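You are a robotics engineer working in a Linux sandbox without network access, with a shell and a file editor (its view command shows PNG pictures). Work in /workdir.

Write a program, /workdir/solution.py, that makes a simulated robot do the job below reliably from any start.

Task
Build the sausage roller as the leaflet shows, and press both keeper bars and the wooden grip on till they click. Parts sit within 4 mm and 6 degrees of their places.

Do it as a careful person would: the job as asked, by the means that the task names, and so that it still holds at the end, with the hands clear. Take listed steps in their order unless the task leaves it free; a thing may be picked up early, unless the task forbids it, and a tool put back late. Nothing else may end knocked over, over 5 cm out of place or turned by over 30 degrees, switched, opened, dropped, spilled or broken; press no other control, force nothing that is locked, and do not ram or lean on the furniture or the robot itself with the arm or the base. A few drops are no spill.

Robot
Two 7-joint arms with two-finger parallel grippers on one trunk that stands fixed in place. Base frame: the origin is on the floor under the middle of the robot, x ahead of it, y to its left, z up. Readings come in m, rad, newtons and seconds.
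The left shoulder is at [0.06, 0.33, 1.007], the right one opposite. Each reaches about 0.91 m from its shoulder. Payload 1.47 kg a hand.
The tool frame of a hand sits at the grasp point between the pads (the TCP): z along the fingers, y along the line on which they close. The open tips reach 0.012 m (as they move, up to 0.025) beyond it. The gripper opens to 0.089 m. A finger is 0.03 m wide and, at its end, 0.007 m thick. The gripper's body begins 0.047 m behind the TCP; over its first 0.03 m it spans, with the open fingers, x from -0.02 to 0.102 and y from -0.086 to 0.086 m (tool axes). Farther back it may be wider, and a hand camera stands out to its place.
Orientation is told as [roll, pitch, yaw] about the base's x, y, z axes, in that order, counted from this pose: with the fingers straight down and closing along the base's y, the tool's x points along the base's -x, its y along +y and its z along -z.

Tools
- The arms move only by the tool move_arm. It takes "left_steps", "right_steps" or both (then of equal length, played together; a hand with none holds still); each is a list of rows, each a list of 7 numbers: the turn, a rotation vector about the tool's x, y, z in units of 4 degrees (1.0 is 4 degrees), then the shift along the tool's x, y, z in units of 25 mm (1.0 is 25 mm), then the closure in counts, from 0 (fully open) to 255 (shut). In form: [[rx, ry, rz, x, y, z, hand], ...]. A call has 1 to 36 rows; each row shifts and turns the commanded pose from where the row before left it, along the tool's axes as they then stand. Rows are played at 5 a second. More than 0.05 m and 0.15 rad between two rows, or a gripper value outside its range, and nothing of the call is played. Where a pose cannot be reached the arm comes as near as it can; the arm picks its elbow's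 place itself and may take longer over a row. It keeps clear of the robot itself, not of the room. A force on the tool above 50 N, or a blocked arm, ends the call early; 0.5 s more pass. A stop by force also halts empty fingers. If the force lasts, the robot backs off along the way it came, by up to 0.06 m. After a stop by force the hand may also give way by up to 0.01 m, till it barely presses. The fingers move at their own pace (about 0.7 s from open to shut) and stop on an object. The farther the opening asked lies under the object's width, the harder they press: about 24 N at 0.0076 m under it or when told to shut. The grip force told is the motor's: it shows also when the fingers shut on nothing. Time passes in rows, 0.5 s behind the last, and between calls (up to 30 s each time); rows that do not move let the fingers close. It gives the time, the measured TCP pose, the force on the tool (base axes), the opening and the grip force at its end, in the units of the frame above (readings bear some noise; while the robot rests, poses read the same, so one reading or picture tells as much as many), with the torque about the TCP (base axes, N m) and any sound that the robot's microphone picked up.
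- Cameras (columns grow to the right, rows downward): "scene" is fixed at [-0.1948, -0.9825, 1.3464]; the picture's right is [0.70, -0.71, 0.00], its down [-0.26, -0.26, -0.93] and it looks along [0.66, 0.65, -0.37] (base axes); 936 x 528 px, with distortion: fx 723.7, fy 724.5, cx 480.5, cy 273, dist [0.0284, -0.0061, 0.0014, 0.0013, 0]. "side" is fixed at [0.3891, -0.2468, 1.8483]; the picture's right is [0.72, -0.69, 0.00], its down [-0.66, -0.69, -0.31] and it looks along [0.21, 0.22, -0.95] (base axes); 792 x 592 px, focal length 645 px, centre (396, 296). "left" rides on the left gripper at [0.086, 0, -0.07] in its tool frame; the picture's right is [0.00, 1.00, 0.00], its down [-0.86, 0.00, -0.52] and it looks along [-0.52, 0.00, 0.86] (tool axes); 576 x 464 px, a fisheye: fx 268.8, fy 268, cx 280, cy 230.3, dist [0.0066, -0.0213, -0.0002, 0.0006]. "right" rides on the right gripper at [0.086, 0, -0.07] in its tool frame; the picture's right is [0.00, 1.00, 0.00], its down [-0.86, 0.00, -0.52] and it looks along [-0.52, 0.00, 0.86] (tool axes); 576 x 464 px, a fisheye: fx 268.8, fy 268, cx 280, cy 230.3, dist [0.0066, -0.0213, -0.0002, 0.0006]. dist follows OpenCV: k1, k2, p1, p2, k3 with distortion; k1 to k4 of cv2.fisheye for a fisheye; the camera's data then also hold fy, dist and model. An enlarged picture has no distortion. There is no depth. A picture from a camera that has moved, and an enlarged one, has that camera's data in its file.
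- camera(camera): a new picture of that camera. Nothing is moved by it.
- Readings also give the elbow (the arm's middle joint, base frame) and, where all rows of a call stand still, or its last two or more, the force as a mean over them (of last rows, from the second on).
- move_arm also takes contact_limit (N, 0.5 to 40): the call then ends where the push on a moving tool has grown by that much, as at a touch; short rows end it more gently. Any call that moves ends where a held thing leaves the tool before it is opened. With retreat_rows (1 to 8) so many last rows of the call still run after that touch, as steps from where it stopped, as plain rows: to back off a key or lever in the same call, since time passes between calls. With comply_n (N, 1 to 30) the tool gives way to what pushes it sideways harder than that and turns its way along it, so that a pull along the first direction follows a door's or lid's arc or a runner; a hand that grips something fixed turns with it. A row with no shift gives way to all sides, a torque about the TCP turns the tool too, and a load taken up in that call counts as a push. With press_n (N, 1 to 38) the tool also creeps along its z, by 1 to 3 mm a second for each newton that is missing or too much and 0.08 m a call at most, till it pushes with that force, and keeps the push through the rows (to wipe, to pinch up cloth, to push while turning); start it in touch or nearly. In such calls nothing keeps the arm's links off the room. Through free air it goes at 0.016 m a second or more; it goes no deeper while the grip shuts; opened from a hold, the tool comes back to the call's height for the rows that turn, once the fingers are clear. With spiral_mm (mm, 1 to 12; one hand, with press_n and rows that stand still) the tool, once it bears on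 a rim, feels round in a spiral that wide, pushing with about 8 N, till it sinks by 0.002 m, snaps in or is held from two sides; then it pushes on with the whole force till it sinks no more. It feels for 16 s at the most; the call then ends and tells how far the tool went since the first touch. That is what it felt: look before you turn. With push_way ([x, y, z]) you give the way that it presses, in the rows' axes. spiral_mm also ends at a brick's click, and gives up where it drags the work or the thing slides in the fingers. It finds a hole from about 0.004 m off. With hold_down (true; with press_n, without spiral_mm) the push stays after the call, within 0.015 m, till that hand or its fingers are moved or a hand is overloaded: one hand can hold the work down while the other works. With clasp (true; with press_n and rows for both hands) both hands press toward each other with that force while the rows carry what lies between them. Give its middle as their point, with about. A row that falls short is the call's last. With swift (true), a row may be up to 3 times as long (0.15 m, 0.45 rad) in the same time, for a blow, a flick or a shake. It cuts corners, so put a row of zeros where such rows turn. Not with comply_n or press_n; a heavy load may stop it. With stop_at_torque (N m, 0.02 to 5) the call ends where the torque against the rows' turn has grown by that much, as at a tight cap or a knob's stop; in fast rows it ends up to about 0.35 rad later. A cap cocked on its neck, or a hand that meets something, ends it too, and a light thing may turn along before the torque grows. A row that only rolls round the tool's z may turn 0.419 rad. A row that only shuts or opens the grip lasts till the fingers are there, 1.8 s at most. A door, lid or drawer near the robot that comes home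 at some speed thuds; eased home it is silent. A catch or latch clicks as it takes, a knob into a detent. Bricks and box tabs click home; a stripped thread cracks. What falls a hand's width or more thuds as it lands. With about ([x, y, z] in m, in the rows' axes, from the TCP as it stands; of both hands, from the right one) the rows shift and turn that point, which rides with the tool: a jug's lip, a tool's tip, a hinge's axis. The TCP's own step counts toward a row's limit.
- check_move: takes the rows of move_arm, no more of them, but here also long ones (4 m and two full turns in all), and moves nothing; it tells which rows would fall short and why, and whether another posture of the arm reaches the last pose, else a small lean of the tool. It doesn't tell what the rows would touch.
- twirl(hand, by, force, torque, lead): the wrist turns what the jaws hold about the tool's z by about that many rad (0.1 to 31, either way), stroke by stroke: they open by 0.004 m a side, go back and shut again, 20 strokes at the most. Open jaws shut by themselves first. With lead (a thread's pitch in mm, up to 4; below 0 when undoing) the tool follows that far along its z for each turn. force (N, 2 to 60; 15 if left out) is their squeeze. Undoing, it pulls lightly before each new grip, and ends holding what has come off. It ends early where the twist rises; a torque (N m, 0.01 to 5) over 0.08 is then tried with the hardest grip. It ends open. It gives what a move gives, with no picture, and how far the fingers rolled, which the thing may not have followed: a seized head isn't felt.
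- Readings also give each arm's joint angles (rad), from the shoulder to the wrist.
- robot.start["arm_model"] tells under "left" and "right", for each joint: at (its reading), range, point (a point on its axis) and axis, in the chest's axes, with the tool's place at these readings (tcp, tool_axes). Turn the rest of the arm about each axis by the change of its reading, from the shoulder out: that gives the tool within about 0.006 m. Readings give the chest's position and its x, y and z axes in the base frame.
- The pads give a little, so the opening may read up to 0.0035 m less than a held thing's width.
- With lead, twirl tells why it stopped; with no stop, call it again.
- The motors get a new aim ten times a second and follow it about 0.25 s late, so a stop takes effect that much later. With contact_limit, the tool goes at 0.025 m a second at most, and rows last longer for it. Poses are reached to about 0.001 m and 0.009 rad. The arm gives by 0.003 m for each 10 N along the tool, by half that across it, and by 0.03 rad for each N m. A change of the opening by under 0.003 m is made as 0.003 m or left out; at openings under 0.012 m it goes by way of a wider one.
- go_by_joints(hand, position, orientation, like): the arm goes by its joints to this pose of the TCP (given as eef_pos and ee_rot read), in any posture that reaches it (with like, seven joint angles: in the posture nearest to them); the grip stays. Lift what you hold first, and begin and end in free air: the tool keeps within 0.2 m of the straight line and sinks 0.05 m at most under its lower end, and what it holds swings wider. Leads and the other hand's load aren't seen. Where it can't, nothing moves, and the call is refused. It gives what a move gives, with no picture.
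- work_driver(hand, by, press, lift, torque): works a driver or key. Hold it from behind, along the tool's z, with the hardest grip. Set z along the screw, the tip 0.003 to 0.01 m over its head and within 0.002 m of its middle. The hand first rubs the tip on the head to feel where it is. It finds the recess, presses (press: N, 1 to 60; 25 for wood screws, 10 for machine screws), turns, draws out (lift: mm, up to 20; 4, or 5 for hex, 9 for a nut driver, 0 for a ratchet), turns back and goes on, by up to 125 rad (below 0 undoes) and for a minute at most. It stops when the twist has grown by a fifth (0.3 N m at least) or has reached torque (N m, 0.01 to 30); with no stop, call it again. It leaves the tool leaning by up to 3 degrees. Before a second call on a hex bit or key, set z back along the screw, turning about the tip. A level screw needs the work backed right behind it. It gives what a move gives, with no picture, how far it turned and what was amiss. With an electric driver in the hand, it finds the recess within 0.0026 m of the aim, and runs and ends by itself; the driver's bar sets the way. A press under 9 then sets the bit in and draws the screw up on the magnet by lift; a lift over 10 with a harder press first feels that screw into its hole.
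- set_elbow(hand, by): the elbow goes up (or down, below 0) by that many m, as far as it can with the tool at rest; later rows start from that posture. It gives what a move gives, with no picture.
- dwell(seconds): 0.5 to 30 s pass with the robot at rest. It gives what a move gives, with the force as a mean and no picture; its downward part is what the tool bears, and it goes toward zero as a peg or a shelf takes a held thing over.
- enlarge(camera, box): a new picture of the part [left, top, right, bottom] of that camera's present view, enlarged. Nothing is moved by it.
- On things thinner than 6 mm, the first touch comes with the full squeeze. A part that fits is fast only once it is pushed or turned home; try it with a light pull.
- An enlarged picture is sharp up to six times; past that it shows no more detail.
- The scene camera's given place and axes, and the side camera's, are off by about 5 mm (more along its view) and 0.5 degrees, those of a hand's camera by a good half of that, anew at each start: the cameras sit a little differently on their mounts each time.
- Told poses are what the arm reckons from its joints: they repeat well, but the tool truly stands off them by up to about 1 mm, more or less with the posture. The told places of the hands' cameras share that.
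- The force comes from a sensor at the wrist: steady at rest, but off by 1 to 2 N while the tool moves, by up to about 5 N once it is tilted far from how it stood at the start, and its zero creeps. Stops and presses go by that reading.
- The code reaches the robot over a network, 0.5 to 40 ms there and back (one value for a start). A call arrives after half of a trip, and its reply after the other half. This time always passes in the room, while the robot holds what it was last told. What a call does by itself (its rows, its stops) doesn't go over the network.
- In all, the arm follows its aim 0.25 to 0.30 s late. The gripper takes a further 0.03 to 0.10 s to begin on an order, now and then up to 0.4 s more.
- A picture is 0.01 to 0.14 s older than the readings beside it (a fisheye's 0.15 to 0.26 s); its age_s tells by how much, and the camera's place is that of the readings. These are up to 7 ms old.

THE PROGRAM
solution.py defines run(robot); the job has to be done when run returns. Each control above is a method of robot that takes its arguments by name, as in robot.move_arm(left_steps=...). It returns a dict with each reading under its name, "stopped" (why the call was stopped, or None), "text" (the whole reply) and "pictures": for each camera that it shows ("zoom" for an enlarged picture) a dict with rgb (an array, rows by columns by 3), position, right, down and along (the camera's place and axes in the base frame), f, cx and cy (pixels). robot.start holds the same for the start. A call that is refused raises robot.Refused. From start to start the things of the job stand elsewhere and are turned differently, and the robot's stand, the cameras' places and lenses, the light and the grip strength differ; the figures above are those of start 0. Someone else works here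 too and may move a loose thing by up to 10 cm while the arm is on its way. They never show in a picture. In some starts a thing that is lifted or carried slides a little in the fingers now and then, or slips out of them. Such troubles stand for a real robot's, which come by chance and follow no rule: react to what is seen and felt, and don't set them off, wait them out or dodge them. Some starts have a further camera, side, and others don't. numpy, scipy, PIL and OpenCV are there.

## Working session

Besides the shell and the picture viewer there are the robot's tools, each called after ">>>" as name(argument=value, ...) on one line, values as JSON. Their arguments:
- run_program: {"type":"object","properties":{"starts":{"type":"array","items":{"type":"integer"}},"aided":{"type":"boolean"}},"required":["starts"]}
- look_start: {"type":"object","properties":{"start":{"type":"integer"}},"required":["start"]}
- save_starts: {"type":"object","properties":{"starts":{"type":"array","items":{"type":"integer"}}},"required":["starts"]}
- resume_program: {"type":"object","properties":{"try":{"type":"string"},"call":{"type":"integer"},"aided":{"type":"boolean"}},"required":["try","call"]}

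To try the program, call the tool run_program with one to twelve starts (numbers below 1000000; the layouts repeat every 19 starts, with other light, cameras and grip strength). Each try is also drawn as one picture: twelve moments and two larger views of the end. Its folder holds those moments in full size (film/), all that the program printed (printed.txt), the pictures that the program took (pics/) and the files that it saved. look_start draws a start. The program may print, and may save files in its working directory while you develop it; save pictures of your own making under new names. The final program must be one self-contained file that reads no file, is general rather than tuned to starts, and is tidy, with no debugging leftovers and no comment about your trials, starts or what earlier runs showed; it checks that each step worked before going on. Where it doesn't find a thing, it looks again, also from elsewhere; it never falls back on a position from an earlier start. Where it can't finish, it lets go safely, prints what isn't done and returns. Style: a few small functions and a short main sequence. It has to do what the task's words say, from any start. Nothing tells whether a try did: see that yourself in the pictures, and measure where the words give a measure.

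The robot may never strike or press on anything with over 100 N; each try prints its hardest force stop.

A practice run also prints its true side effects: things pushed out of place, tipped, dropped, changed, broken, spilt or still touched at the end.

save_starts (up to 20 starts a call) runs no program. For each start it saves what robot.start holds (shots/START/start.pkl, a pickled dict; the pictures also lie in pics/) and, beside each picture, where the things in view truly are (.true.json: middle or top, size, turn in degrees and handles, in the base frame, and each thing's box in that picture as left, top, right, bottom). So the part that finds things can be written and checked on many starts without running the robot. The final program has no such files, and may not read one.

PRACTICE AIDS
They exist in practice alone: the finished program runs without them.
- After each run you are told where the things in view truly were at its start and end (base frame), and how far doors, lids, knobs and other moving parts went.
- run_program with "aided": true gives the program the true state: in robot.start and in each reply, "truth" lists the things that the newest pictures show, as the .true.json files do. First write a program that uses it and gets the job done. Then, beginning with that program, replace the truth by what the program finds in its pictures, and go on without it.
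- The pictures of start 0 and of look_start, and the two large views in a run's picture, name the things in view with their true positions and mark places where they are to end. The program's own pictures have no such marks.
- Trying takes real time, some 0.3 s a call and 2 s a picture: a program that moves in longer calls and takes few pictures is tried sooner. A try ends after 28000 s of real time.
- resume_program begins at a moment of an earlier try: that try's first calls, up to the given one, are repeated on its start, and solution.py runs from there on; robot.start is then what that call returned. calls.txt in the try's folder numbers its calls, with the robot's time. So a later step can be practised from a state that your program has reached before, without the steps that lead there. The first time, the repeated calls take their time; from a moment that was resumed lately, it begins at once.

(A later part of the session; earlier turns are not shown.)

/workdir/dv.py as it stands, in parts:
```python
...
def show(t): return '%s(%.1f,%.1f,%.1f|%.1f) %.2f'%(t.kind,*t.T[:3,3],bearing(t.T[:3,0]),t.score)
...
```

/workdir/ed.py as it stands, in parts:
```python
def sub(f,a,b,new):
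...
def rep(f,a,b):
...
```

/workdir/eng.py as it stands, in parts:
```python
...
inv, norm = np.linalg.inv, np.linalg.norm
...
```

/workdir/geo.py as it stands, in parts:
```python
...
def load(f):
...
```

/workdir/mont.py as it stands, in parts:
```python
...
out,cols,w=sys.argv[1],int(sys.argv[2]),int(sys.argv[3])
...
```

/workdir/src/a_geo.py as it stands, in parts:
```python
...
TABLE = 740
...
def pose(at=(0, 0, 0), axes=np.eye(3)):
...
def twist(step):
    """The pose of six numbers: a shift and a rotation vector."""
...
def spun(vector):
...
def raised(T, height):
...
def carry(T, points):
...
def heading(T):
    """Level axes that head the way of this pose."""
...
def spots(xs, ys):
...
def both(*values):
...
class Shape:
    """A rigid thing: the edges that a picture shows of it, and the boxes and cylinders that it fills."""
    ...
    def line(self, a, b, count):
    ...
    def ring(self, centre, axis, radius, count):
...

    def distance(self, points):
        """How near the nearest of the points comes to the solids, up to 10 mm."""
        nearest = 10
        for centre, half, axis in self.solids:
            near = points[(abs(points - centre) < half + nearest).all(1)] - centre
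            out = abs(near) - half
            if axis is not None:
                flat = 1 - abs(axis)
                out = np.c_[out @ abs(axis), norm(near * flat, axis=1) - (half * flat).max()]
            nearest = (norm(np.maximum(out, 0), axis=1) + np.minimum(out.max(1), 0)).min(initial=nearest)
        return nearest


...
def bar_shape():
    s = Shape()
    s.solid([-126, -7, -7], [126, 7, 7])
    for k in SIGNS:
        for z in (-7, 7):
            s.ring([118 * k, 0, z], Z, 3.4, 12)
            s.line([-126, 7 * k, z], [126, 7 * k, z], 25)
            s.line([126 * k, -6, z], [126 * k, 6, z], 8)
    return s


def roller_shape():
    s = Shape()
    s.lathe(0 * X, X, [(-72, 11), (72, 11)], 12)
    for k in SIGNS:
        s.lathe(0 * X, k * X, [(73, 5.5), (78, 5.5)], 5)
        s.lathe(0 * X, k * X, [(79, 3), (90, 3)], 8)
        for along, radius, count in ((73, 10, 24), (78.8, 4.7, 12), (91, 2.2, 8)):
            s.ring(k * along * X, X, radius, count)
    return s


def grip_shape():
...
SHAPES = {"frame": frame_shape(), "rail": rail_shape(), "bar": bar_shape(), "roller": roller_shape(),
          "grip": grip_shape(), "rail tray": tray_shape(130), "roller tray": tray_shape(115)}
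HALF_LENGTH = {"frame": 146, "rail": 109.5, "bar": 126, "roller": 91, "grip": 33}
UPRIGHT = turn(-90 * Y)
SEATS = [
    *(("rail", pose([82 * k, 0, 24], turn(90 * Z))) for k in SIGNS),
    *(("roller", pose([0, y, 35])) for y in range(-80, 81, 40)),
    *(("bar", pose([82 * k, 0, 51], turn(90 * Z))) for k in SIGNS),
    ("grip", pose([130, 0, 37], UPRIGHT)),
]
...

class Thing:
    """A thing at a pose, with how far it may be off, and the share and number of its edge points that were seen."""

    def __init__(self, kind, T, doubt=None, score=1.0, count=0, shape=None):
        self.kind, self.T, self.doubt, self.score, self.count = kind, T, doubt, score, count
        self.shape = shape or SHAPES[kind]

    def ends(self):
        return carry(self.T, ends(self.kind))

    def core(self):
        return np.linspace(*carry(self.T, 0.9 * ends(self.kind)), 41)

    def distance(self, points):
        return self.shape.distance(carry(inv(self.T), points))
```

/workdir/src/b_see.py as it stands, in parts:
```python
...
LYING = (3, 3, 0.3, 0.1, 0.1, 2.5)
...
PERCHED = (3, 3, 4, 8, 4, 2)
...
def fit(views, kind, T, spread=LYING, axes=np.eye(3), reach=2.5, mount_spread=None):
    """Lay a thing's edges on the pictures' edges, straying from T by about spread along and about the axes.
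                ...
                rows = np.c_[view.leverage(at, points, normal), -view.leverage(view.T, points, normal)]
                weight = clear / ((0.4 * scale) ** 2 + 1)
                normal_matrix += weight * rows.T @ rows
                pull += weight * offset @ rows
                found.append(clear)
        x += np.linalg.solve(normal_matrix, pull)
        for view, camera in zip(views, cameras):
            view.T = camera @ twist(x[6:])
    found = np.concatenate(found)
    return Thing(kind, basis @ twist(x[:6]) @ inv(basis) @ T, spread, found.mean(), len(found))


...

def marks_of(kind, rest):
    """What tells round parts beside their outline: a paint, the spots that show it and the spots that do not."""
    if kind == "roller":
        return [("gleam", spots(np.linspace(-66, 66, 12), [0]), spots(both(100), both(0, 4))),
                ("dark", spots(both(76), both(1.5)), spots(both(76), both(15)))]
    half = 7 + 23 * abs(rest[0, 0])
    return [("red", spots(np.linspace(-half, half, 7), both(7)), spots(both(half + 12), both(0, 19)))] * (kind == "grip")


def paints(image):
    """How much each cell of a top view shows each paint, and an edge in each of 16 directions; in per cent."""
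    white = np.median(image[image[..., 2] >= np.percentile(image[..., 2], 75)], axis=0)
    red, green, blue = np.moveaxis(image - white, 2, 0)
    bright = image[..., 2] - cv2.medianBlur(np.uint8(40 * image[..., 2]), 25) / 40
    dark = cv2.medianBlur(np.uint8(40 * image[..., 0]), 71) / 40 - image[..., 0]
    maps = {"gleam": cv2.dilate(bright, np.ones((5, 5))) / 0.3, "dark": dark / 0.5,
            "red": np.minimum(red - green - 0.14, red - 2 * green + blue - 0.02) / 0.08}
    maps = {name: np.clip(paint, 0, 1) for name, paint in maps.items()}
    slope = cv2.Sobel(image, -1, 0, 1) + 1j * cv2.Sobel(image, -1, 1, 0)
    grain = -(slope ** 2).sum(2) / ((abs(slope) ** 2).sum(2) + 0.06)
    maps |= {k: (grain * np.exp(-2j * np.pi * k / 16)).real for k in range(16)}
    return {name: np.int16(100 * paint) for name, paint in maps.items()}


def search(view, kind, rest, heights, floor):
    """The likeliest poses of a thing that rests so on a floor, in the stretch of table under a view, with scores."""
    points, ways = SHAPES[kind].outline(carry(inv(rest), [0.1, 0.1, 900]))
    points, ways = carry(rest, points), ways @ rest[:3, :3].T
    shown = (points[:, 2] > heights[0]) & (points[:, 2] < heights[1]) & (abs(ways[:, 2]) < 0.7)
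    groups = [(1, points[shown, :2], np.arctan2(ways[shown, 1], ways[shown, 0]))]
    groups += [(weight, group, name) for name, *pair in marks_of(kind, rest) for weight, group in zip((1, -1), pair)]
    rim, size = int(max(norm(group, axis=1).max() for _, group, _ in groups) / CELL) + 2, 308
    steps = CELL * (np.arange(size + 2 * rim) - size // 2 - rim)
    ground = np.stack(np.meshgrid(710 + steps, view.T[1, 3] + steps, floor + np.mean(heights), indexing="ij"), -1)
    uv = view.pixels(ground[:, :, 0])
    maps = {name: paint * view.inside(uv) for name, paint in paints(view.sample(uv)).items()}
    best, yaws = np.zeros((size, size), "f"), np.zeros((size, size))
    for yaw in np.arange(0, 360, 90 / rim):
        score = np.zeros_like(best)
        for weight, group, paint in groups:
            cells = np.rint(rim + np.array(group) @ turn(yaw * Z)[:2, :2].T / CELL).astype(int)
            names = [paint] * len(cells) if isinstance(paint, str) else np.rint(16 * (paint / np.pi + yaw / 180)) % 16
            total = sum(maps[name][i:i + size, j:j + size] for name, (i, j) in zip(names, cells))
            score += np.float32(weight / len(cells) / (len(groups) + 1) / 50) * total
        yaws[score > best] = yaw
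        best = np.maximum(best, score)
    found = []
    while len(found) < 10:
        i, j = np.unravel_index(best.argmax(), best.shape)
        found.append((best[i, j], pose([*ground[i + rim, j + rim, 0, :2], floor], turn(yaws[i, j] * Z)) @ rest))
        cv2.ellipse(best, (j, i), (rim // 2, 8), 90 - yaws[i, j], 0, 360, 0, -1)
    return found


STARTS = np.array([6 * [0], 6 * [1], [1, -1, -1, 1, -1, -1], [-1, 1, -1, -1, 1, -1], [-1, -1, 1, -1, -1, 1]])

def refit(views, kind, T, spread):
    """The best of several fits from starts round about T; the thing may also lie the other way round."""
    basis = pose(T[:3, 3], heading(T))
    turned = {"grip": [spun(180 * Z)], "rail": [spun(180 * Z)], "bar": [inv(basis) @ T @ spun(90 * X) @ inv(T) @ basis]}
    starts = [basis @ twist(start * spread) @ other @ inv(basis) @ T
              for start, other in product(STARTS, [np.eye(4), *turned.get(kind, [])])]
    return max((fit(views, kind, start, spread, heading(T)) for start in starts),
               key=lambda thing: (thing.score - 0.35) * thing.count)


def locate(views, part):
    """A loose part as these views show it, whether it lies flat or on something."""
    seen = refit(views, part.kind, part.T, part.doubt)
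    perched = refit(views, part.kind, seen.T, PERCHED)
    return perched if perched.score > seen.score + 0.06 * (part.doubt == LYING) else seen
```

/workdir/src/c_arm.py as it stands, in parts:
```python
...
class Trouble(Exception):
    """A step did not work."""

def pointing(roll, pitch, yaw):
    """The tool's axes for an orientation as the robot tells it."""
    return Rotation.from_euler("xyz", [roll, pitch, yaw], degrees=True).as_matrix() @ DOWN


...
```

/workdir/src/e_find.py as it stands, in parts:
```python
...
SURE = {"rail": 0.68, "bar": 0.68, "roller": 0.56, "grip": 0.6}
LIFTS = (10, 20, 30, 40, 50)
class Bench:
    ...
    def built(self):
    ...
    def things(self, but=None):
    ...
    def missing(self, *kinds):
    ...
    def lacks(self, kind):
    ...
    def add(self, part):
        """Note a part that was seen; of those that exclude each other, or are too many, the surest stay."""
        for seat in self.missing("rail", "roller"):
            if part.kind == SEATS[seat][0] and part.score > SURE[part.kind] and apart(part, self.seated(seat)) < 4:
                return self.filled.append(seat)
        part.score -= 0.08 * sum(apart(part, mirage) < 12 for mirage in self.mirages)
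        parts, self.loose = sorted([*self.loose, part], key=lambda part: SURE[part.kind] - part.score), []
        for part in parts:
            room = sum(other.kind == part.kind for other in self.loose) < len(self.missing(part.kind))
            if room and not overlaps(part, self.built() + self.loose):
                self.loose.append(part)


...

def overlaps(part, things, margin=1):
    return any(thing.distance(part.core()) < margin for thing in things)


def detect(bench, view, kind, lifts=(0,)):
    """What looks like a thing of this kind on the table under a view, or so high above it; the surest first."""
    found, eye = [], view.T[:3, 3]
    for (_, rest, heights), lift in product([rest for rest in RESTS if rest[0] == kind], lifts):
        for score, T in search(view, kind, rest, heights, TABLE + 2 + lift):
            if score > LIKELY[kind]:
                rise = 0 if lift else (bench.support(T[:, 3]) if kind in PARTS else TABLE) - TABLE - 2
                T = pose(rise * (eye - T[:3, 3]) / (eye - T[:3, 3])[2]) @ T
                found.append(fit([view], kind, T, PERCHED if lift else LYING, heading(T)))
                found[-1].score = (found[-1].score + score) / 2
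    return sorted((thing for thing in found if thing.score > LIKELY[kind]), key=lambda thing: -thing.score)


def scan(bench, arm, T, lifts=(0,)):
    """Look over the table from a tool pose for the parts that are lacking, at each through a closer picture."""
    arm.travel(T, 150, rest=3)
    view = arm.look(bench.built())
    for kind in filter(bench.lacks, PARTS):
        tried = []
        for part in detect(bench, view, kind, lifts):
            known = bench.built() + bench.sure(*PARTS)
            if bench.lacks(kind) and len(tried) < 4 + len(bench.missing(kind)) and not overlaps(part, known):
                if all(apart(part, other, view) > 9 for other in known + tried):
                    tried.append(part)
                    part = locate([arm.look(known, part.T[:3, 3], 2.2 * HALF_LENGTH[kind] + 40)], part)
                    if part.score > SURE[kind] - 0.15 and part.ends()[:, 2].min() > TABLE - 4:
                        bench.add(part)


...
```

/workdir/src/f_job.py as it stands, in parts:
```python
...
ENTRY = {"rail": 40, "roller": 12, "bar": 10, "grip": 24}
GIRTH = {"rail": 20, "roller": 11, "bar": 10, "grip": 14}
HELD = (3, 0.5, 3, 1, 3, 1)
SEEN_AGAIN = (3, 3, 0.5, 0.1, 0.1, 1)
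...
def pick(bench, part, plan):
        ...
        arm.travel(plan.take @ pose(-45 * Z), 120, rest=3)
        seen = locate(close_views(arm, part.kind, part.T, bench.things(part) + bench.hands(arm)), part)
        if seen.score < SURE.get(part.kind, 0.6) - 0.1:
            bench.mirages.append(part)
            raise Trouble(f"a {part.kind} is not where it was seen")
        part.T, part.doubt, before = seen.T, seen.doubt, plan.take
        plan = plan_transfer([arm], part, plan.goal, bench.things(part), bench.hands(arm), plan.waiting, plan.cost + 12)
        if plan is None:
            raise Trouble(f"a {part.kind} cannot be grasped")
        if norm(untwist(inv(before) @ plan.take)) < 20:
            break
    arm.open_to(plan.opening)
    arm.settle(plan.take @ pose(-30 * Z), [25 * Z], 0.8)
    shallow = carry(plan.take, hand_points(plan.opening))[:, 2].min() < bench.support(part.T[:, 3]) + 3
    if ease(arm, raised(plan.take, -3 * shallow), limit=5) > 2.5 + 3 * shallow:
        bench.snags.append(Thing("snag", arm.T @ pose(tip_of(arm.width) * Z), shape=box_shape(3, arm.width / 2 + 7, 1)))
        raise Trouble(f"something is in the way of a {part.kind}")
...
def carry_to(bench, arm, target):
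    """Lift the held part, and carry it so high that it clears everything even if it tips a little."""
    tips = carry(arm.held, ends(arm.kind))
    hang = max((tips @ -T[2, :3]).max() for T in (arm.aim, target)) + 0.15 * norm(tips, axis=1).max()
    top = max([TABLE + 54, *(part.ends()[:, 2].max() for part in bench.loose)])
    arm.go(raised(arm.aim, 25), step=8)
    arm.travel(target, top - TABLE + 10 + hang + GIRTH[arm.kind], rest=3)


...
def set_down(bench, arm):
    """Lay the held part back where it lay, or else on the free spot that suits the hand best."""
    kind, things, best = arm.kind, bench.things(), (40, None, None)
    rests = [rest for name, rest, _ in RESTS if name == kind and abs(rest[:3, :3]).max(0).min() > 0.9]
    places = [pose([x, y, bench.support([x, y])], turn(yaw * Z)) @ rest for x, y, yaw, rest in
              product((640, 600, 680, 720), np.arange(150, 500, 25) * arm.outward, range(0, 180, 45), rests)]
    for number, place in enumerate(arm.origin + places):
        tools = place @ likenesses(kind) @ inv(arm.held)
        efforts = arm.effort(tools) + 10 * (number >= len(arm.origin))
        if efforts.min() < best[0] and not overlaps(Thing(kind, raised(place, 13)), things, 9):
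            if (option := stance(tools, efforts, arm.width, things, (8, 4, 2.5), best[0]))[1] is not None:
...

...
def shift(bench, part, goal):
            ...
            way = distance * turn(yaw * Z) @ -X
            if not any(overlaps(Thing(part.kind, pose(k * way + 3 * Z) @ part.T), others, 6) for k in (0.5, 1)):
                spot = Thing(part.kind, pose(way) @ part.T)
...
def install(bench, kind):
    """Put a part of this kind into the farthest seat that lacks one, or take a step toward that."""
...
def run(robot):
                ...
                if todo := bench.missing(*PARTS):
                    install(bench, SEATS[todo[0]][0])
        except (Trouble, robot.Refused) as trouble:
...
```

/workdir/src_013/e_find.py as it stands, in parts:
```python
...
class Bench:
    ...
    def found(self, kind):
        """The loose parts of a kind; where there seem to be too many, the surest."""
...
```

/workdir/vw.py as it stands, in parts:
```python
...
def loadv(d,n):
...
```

View /workdir/tmp/m.png

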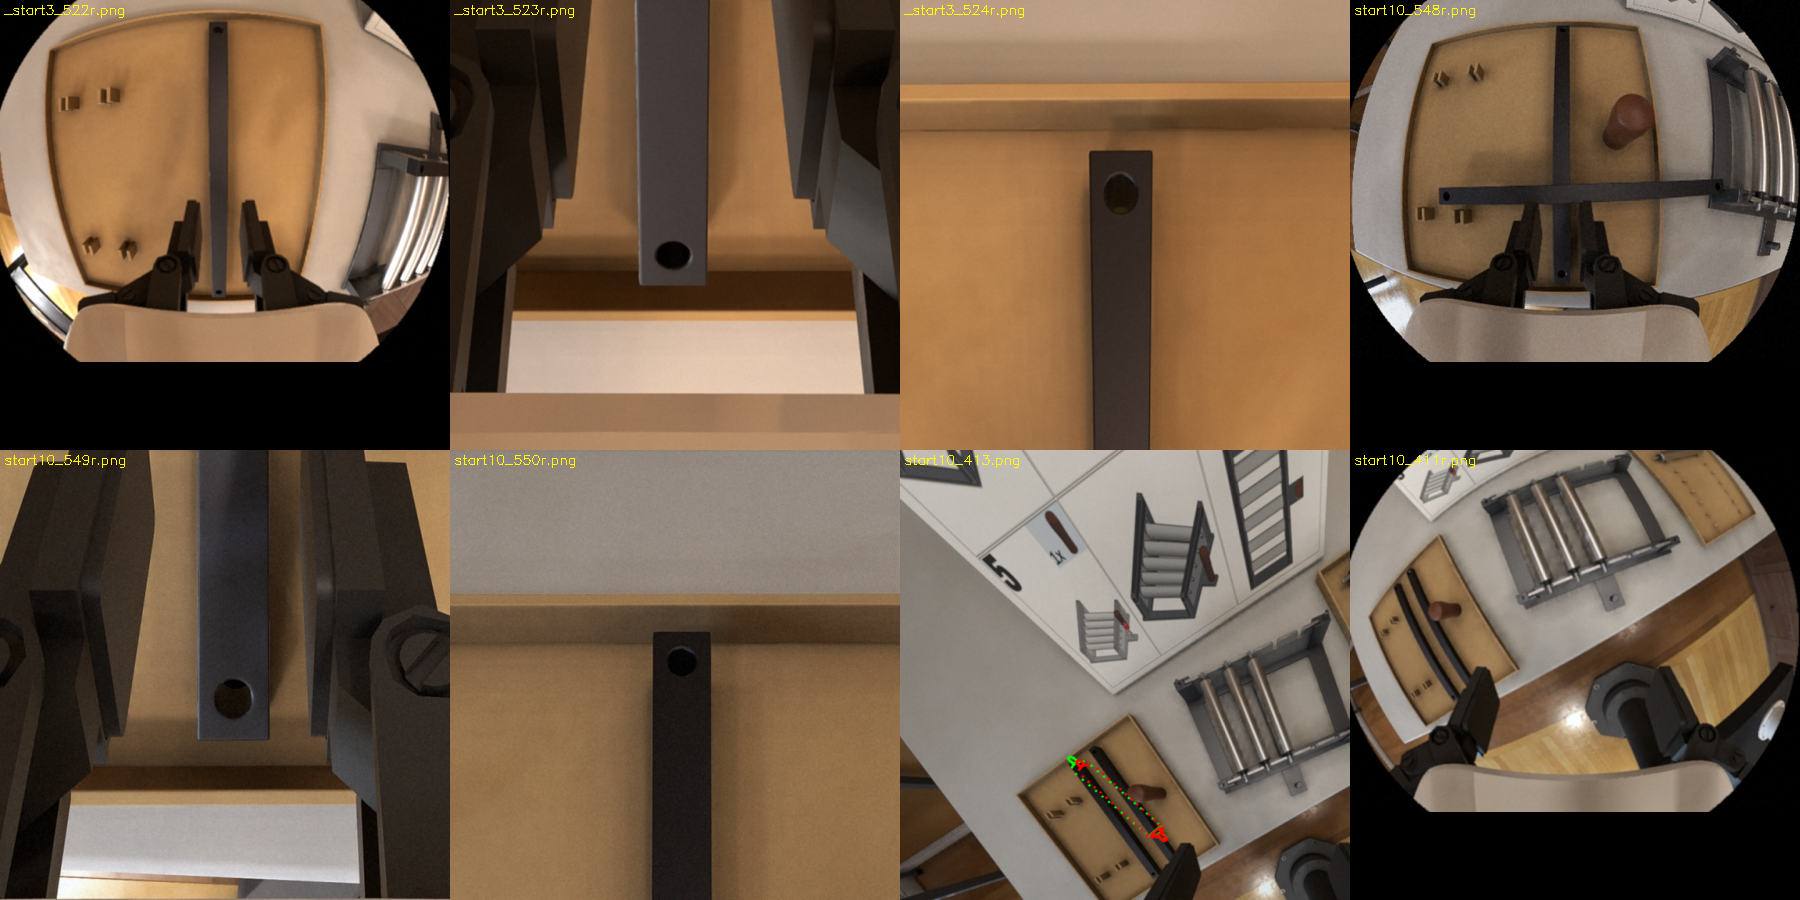

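```bash
cd /workdir; cat > p.py <<'E'
from ed import *
f='src/a_geo.py'
rep(f,'''            s.ring([118 * k, 0, z], Z, 3.4, 12)
''','')
rep(f,'''def roller_shape():''','''def holes_shape():
    """The sides of the two holes in a bar's top."""
    s = Shape()
    for x, y in spots(both(118), both(3.6)):
        s.line([x - 1.5, y, 7], [x + 1.5, y, 7], 8)
    return s


def roller_shape():''')
rep(f,'''"grip": grip_shape(), "rail tray"''','''"grip": grip_shape(), "holes": holes_shape(), "rail tray"''')
sub(f,'HALF_LENGTH =','UPRIGHT','''HALF_LENGTH = {"frame": 146, "rail": 109.5, "bar": 126, "roller": 91, "grip": 33}
# How far a part's body reaches from its middle: along, and at the least and most across.
BODY = {"rail": (105, 2, 20), "bar": (120, 7, 10), "roller": (68, 11, 11), "grip": (25, 12, 14)}
''')
sub(f,'class Thing:','    def distance','''class Thing:
    """A thing at a pose, with how far it may be off and how well pictures bore that out."""

    def __init__(self, kind, T, doubt=None, score=1.0, shape=None):
        self.kind, self.T, self.doubt, self.score, self.shape = kind, T, doubt, score, shape or SHAPES[kind]

    def ends(self):
        return carry(self.T, ends(self.kind))

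    def core(self):
        return carry(self.T, np.outer(np.linspace(-1, 1, 61), BODY[self.kind][0] * X))

''')
rep(f,'''        """How near the nearest of the points comes to the solids, up to 10 mm."""
        nearest = 10
''','''        """How near the nearest of the points comes to the solids, or the given distance if none is nearer."""
''')
rep(f,'''    def distance(self, points):
        """How''','''    def distance(self, points, nearest):
        """How''')
rep(f,'''    def distance(self, points):
        return self.shape.distance(carry(inv(self.T), points))''','''    def distance(self, points, at_most=10):
        return self.shape.distance(carry(inv(self.T), points), at_most)''')
f='src/b_see.py'
rep(f,'''    found = np.concatenate(found)
    return Thing(kind, basis @ twist(x[:6]) @ inv(basis) @ T, spread, found.mean(), len(found))''','''    return Thing(kind, basis @ twist(x[:6]) @ inv(basis) @ T, spread, np.concatenate(found).mean())''')
sub(f,'def marks_of(','def paints(','''def marks_of(kind, rest):
    """What tells a part beside its outline: paints, each with spots that show it (1) or that do not (-1)."""
    half = 7 + 23 * abs(rest[0, 0])
    return {"roller": [(1, spots(range(-66, 67, 12), [0]), "gleam"), (-1, spots(both(100), both(0, 4)), "gleam"),
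                       (1, spots(both(76), both(1.5)), "dark"), (-1, spots(both(76), both(15)), "dark")],
            "bar": [(1, spots(range(-110, 111, 20), both(3)), "black")],
            "grip": [(1, spots(np.linspace(-half, half, 7), both(7)), "red"),
                     (-1, spots(both(half + 12), both(0, 19)), "red")]}.get(kind, [])


''')
rep(f,'''            "red": np.minimum''','''            "black": np.minimum(dark / 0.4, (0.22 + blue - green) / 0.12),
            "red": np.minimum''')
rep(f,'''    groups = [(1, points[shown, :2], np.arctan2(ways[shown, 1], ways[shown, 0]))]
    groups += [(weight, group, name) for name, *pair in marks_of(kind, rest) for weight, group in zip((1, -1), pair)]
''','''    groups = [(1, points[shown, :2], np.arctan2(ways[shown, 1], ways[shown, 0])), *marks_of(kind, rest)]
    full = 100 * sum(weight > 0 for weight, _, _ in groups)
''')
rep(f,'weight / len(cells) / (len(groups) + 1) / 50','weight / len(cells) / full')
rep(f,'np.arange(0, 360, 90 / rim)','np.arange(0, 360 if kind in ("frame", "rail", "grip") else 180, 90 / rim)')
sub(f,'def refit(',None,'''def refit(views, kind, T, spread):
    """The best of several fits from starts round about T; a rail or grip may also lie the other way round."""
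    basis = pose(T[:3, 3], heading(T))
    yaws = (0, 180) if kind == "grip" or kind == "rail" and T[2, 2] < 0.95 else (0,)
    starts = [basis @ twist(step * spread) @ spun(yaw * Z) @ inv(basis) @ T for step, yaw in product(STARTS, yaws)]
    return max((fit(views, kind, start, spread, heading(T)) for start in starts), key=lambda thing: thing.score)


def locate(views, part):
    """A loose part as these views show it, whether it lies flat or on something, and a bar with its holes."""
    seen = refit(views, part.kind, part.T, part.doubt)
    perched = refit(views, part.kind, seen.T, PERCHED)
    if perched.score > seen.score + 0.06 * (part.doubt == LYING):
        seen = perched
    if part.kind == "bar":
        facing = max((seen.T @ spun(roll * X) for roll in range(0, 360, 90)),
                     key=lambda T: T[:3, 2] @ (views[0].T - T)[:3, 3])
        seen.T = facing @ spun(90 * X * (fit(views, "holes", facing, 6 * [0.1], reach=1).score < 0.25))
    return seen


''')
f='src/e_find.py'
sub(f,'def overlaps(','def detect(','''def overlaps(part, things, gap=-2.5):
    margin = max(BODY[part.kind][1] + gap, 1)
    return any(thing.distance(part.core(), margin) < margin for thing in things)


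def rests_on(part, things):
    """Whether both halves of a part lie low or on one of the things, and neither in the table."""
    reach, core = BODY[part.kind][2] + 4, part.core()
    borne = [half[:, 2].min() < TABLE + 22 + reach or any(thing.distance(half, reach) < reach for thing in things)
             for half in (core[:26], core[-26:])]
    return (all(borne) or part.kind == "grip") and core[:, 2].min() > TABLE + BODY[part.kind][1] - 5


''')
rep(f,'''                    if part.score > SURE[kind] - 0.15 and part.ends()[:, 2].min() > TABLE - 4:''','''                    if part.score > SURE[kind] - 0.15 and rests_on(part, bench.things()):''')
rep(f,'''        part.score -= 0.08 * sum(''','''        part.score -= 0.04 * (part.doubt == PERCHED) + 0.08 * sum(''')
rep(f,'not overlaps(part, self.built() + self.loose)','not overlaps(part, self.built() + self.loose)')
rep(f,'''            if bench.lacks(kind) and len(tried) < 4 + len(bench.missing(kind)) and not overlaps(part, known):''','''            if bench.lacks(kind) and len(tried) < 4 + len(bench.missing(kind)) and not overlaps(part, known, -6):''')
f='src/f_job.py'
rep(f,'GIRTH = {"rail": 20, "roller": 11, "bar": 10, "grip": 14}\n','')
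rep(f,'GIRTH[arm.kind]','BODY[arm.kind][2]')
rep(f,'overlaps(Thing(kind, raised(place, 13)), things, 9)','overlaps(Thing(kind, place), bench.built() + bench.loose, 8)')
rep(f,'overlaps(Thing(part.kind, pose(k * way + 3 * Z) @ part.T), others, 6)','overlaps(Thing(part.kind, pose(k * way) @ part.T), others, -1.5)')
rep(f,'''            raise Trouble(f"a {part.kind} cannot be grasped")''','''            raise (Trouble if any(arm.kind for arm in bench.arms) else NewPlan)(f"a {part.kind} cannot be grasped")''')
rep(f,'''                    install(bench, SEATS[todo[0]][0])''','''                    with suppress(NewPlan):
                        install(bench, SEATS[todo[0]][0])''')
rep('src/c_arm.py','''def pointing(''','''class NewPlan(Trouble):
    """A closer look has shown that a step has to be planned again."""


def pointing(''')
E
python p.py; cat > t17.py <<'E'
from vw import *
class B(Bench):
    def __init__(s): s.trays=[]; s.filled=[]
for r in ('018_start3','018_start10','013_start0','013_start8'):
    d='runs/'+r; seen=set(); out=[]
    for ns,k,T0,T in pickle.load(open(d+'/fits.pkl','rb')):
        if k=='bar' and tuple(ns) not in seen and T[2,3]<760 and T0[0,3]>600:
            seen.add(tuple(ns)); vs=[loadv(d,n) for n in ns]; s=refit(vs,'bar',pose(T0[:3,3],heading(T0)),LYING)
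            out.append('%d:%.2f/%.2f/%.2f'%(len(ns),s.score,fit(vs,'holes',s.T,6*[.1],reach=1).score,fit(vs,'holes',s.T@pose(20*X),6*[.1],reach=1).score))
    print(r,*out[:16])
for r,n in (('018_start10',531),('018_start10',532),('018_start10',533),('018_start10',534),('018_start10',535),('018_start10',536),('018_start10',537),('018_start10',538),('013_start1',5)):
    try: v=loadv('runs/'+r,n)
    except Exception: continue
    if v.data.get('model')=='fisheye' and v.T[1,3]>0: print(n,v.T[:2,3],[show(x) for x in detect(B(),v,'bar')[:4]],[show(x) for x in detect(B(),v,'bar',LIFTS)[:4]])
E
python t17.py
```

```text
018_start3 1:0.88/0.67/0.02 1:0.88/0.70/0.01 1:0.87/0.66/0.01 1:0.88/0.68/0.02 1:0.88/0.68/0.01 1:0.89/0.70/0.03 1:0.88/0.74/0.01 1:0.87/0.67/0.02 1:0.89/0.73/0.02 1:0.87/0.64/0.01 3:0.88/0.55/0.01 3:0.89/0.61/0.01 1:0.87/0.66/0.01 3:0.87/0.66/0.02 1:0.87/0.70/0.02 3:0.89/0.54/0.02
018_start10 1:0.90/0.57/0.03 1:0.90/0.59/0.01 1:0.90/0.62/0.02 1:0.90/0.61/0.01 1:0.90/0.66/0.01 1:0.90/0.59/0.01 1:0.89/0.58/0.02 1:0.90/0.66/0.02 1:0.90/0.62/0.01 1:0.89/0.67/0.02 1:0.89/0.45/0.02 1:0.90/0.65/0.01 3:0.87/0.61/0.04 1:0.87/0.57/0.01 1:0.46/0.26/0.22 3:0.87/0.66/0.07
013_start0 1:0.77/0.65/0.02 1:0.72/0.68/0.01 1:0.90/0.68/0.01 1:0.67/0.71/0.03 3:0.87/0.67/0.01 3:0.88/0.72/0.01
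013_start8 1:0.89/0.73/0.02 1:0.73/0.64/0.01
537 [618.91 351.87] ['bar(694.5,230.8,747.0|2.6) 0.89', 'bar(646.9,196.7,747.1|94.4) 0.84', 'bar(652.0,127.5,747.0|94.2) 0.69', 'bar(641.7,263.6,747.0|94.4) 0.62'] ['bar(695.6,232.6,752.0|0.7) 0.90', 'bar(646.0,203.9,755.8|94.4) 0.87', 'bar(688.9,241.5,775.0|2.2) 0.86', 'bar(690.4,243.4,780.1|1.0) 0.85']
5 [620.1 349.9] ['bar(680.7,272.6,746.9|0.7) 0.92', 'bar(684.4,317.4,746.9|1.1) 0.85', 'bar(616.5,271.9,747.0|0.7) 0.65', 'bar(616.0,316.9,747.0|0.4) 0.60'] ['bar(675.8,273.6,751.0|-0.7) 0.93', 'bar(675.7,276.4,763.8|1.4) 0.90', 'bar(676.1,320.8,772.9|0.4) 0.90', 'bar(677.6,321.2,776.6|0.1) 0.90']
```

```bash
cd /workdir && ls && wc -l src/*.py && cat build.sh
```

```text
__pycache__
arm.py
build.sh
dev_drop.py
dev_grip.py
dev_probe.py
devtail.py
dv.py
ed.py
eng.py
g_frame.py
g_parts.py
geo.py
ls.py
mont.py
p.py
pics
runs
shots
sm.py
solution.py
src
src_013
start0
t1.py
t10.py
t11.py
t12.py
t13.py
t14.py
t15.py
t16.py
t17.py
t2.py
t3.py
t4.py
t5.py
t6.py
t7.py
t8.py
t9.py
tmp
tr.sh
vw.py
x1.py
x2.py
xlib.py
  307 src/a_geo.py
  219 src/b_see.py
  168 src/c_arm.py
  126 src/d_plan.py
  177 src/e_find.py
  307 src/f_job.py
 1304 total
#!/bin/bash
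cd /workdir; cat src/*.py > solution.py
[ "$1" = final ] || cat devtail.py $2 >> solution.py
python -m py_compile solution.py && wc -l solution.py
```

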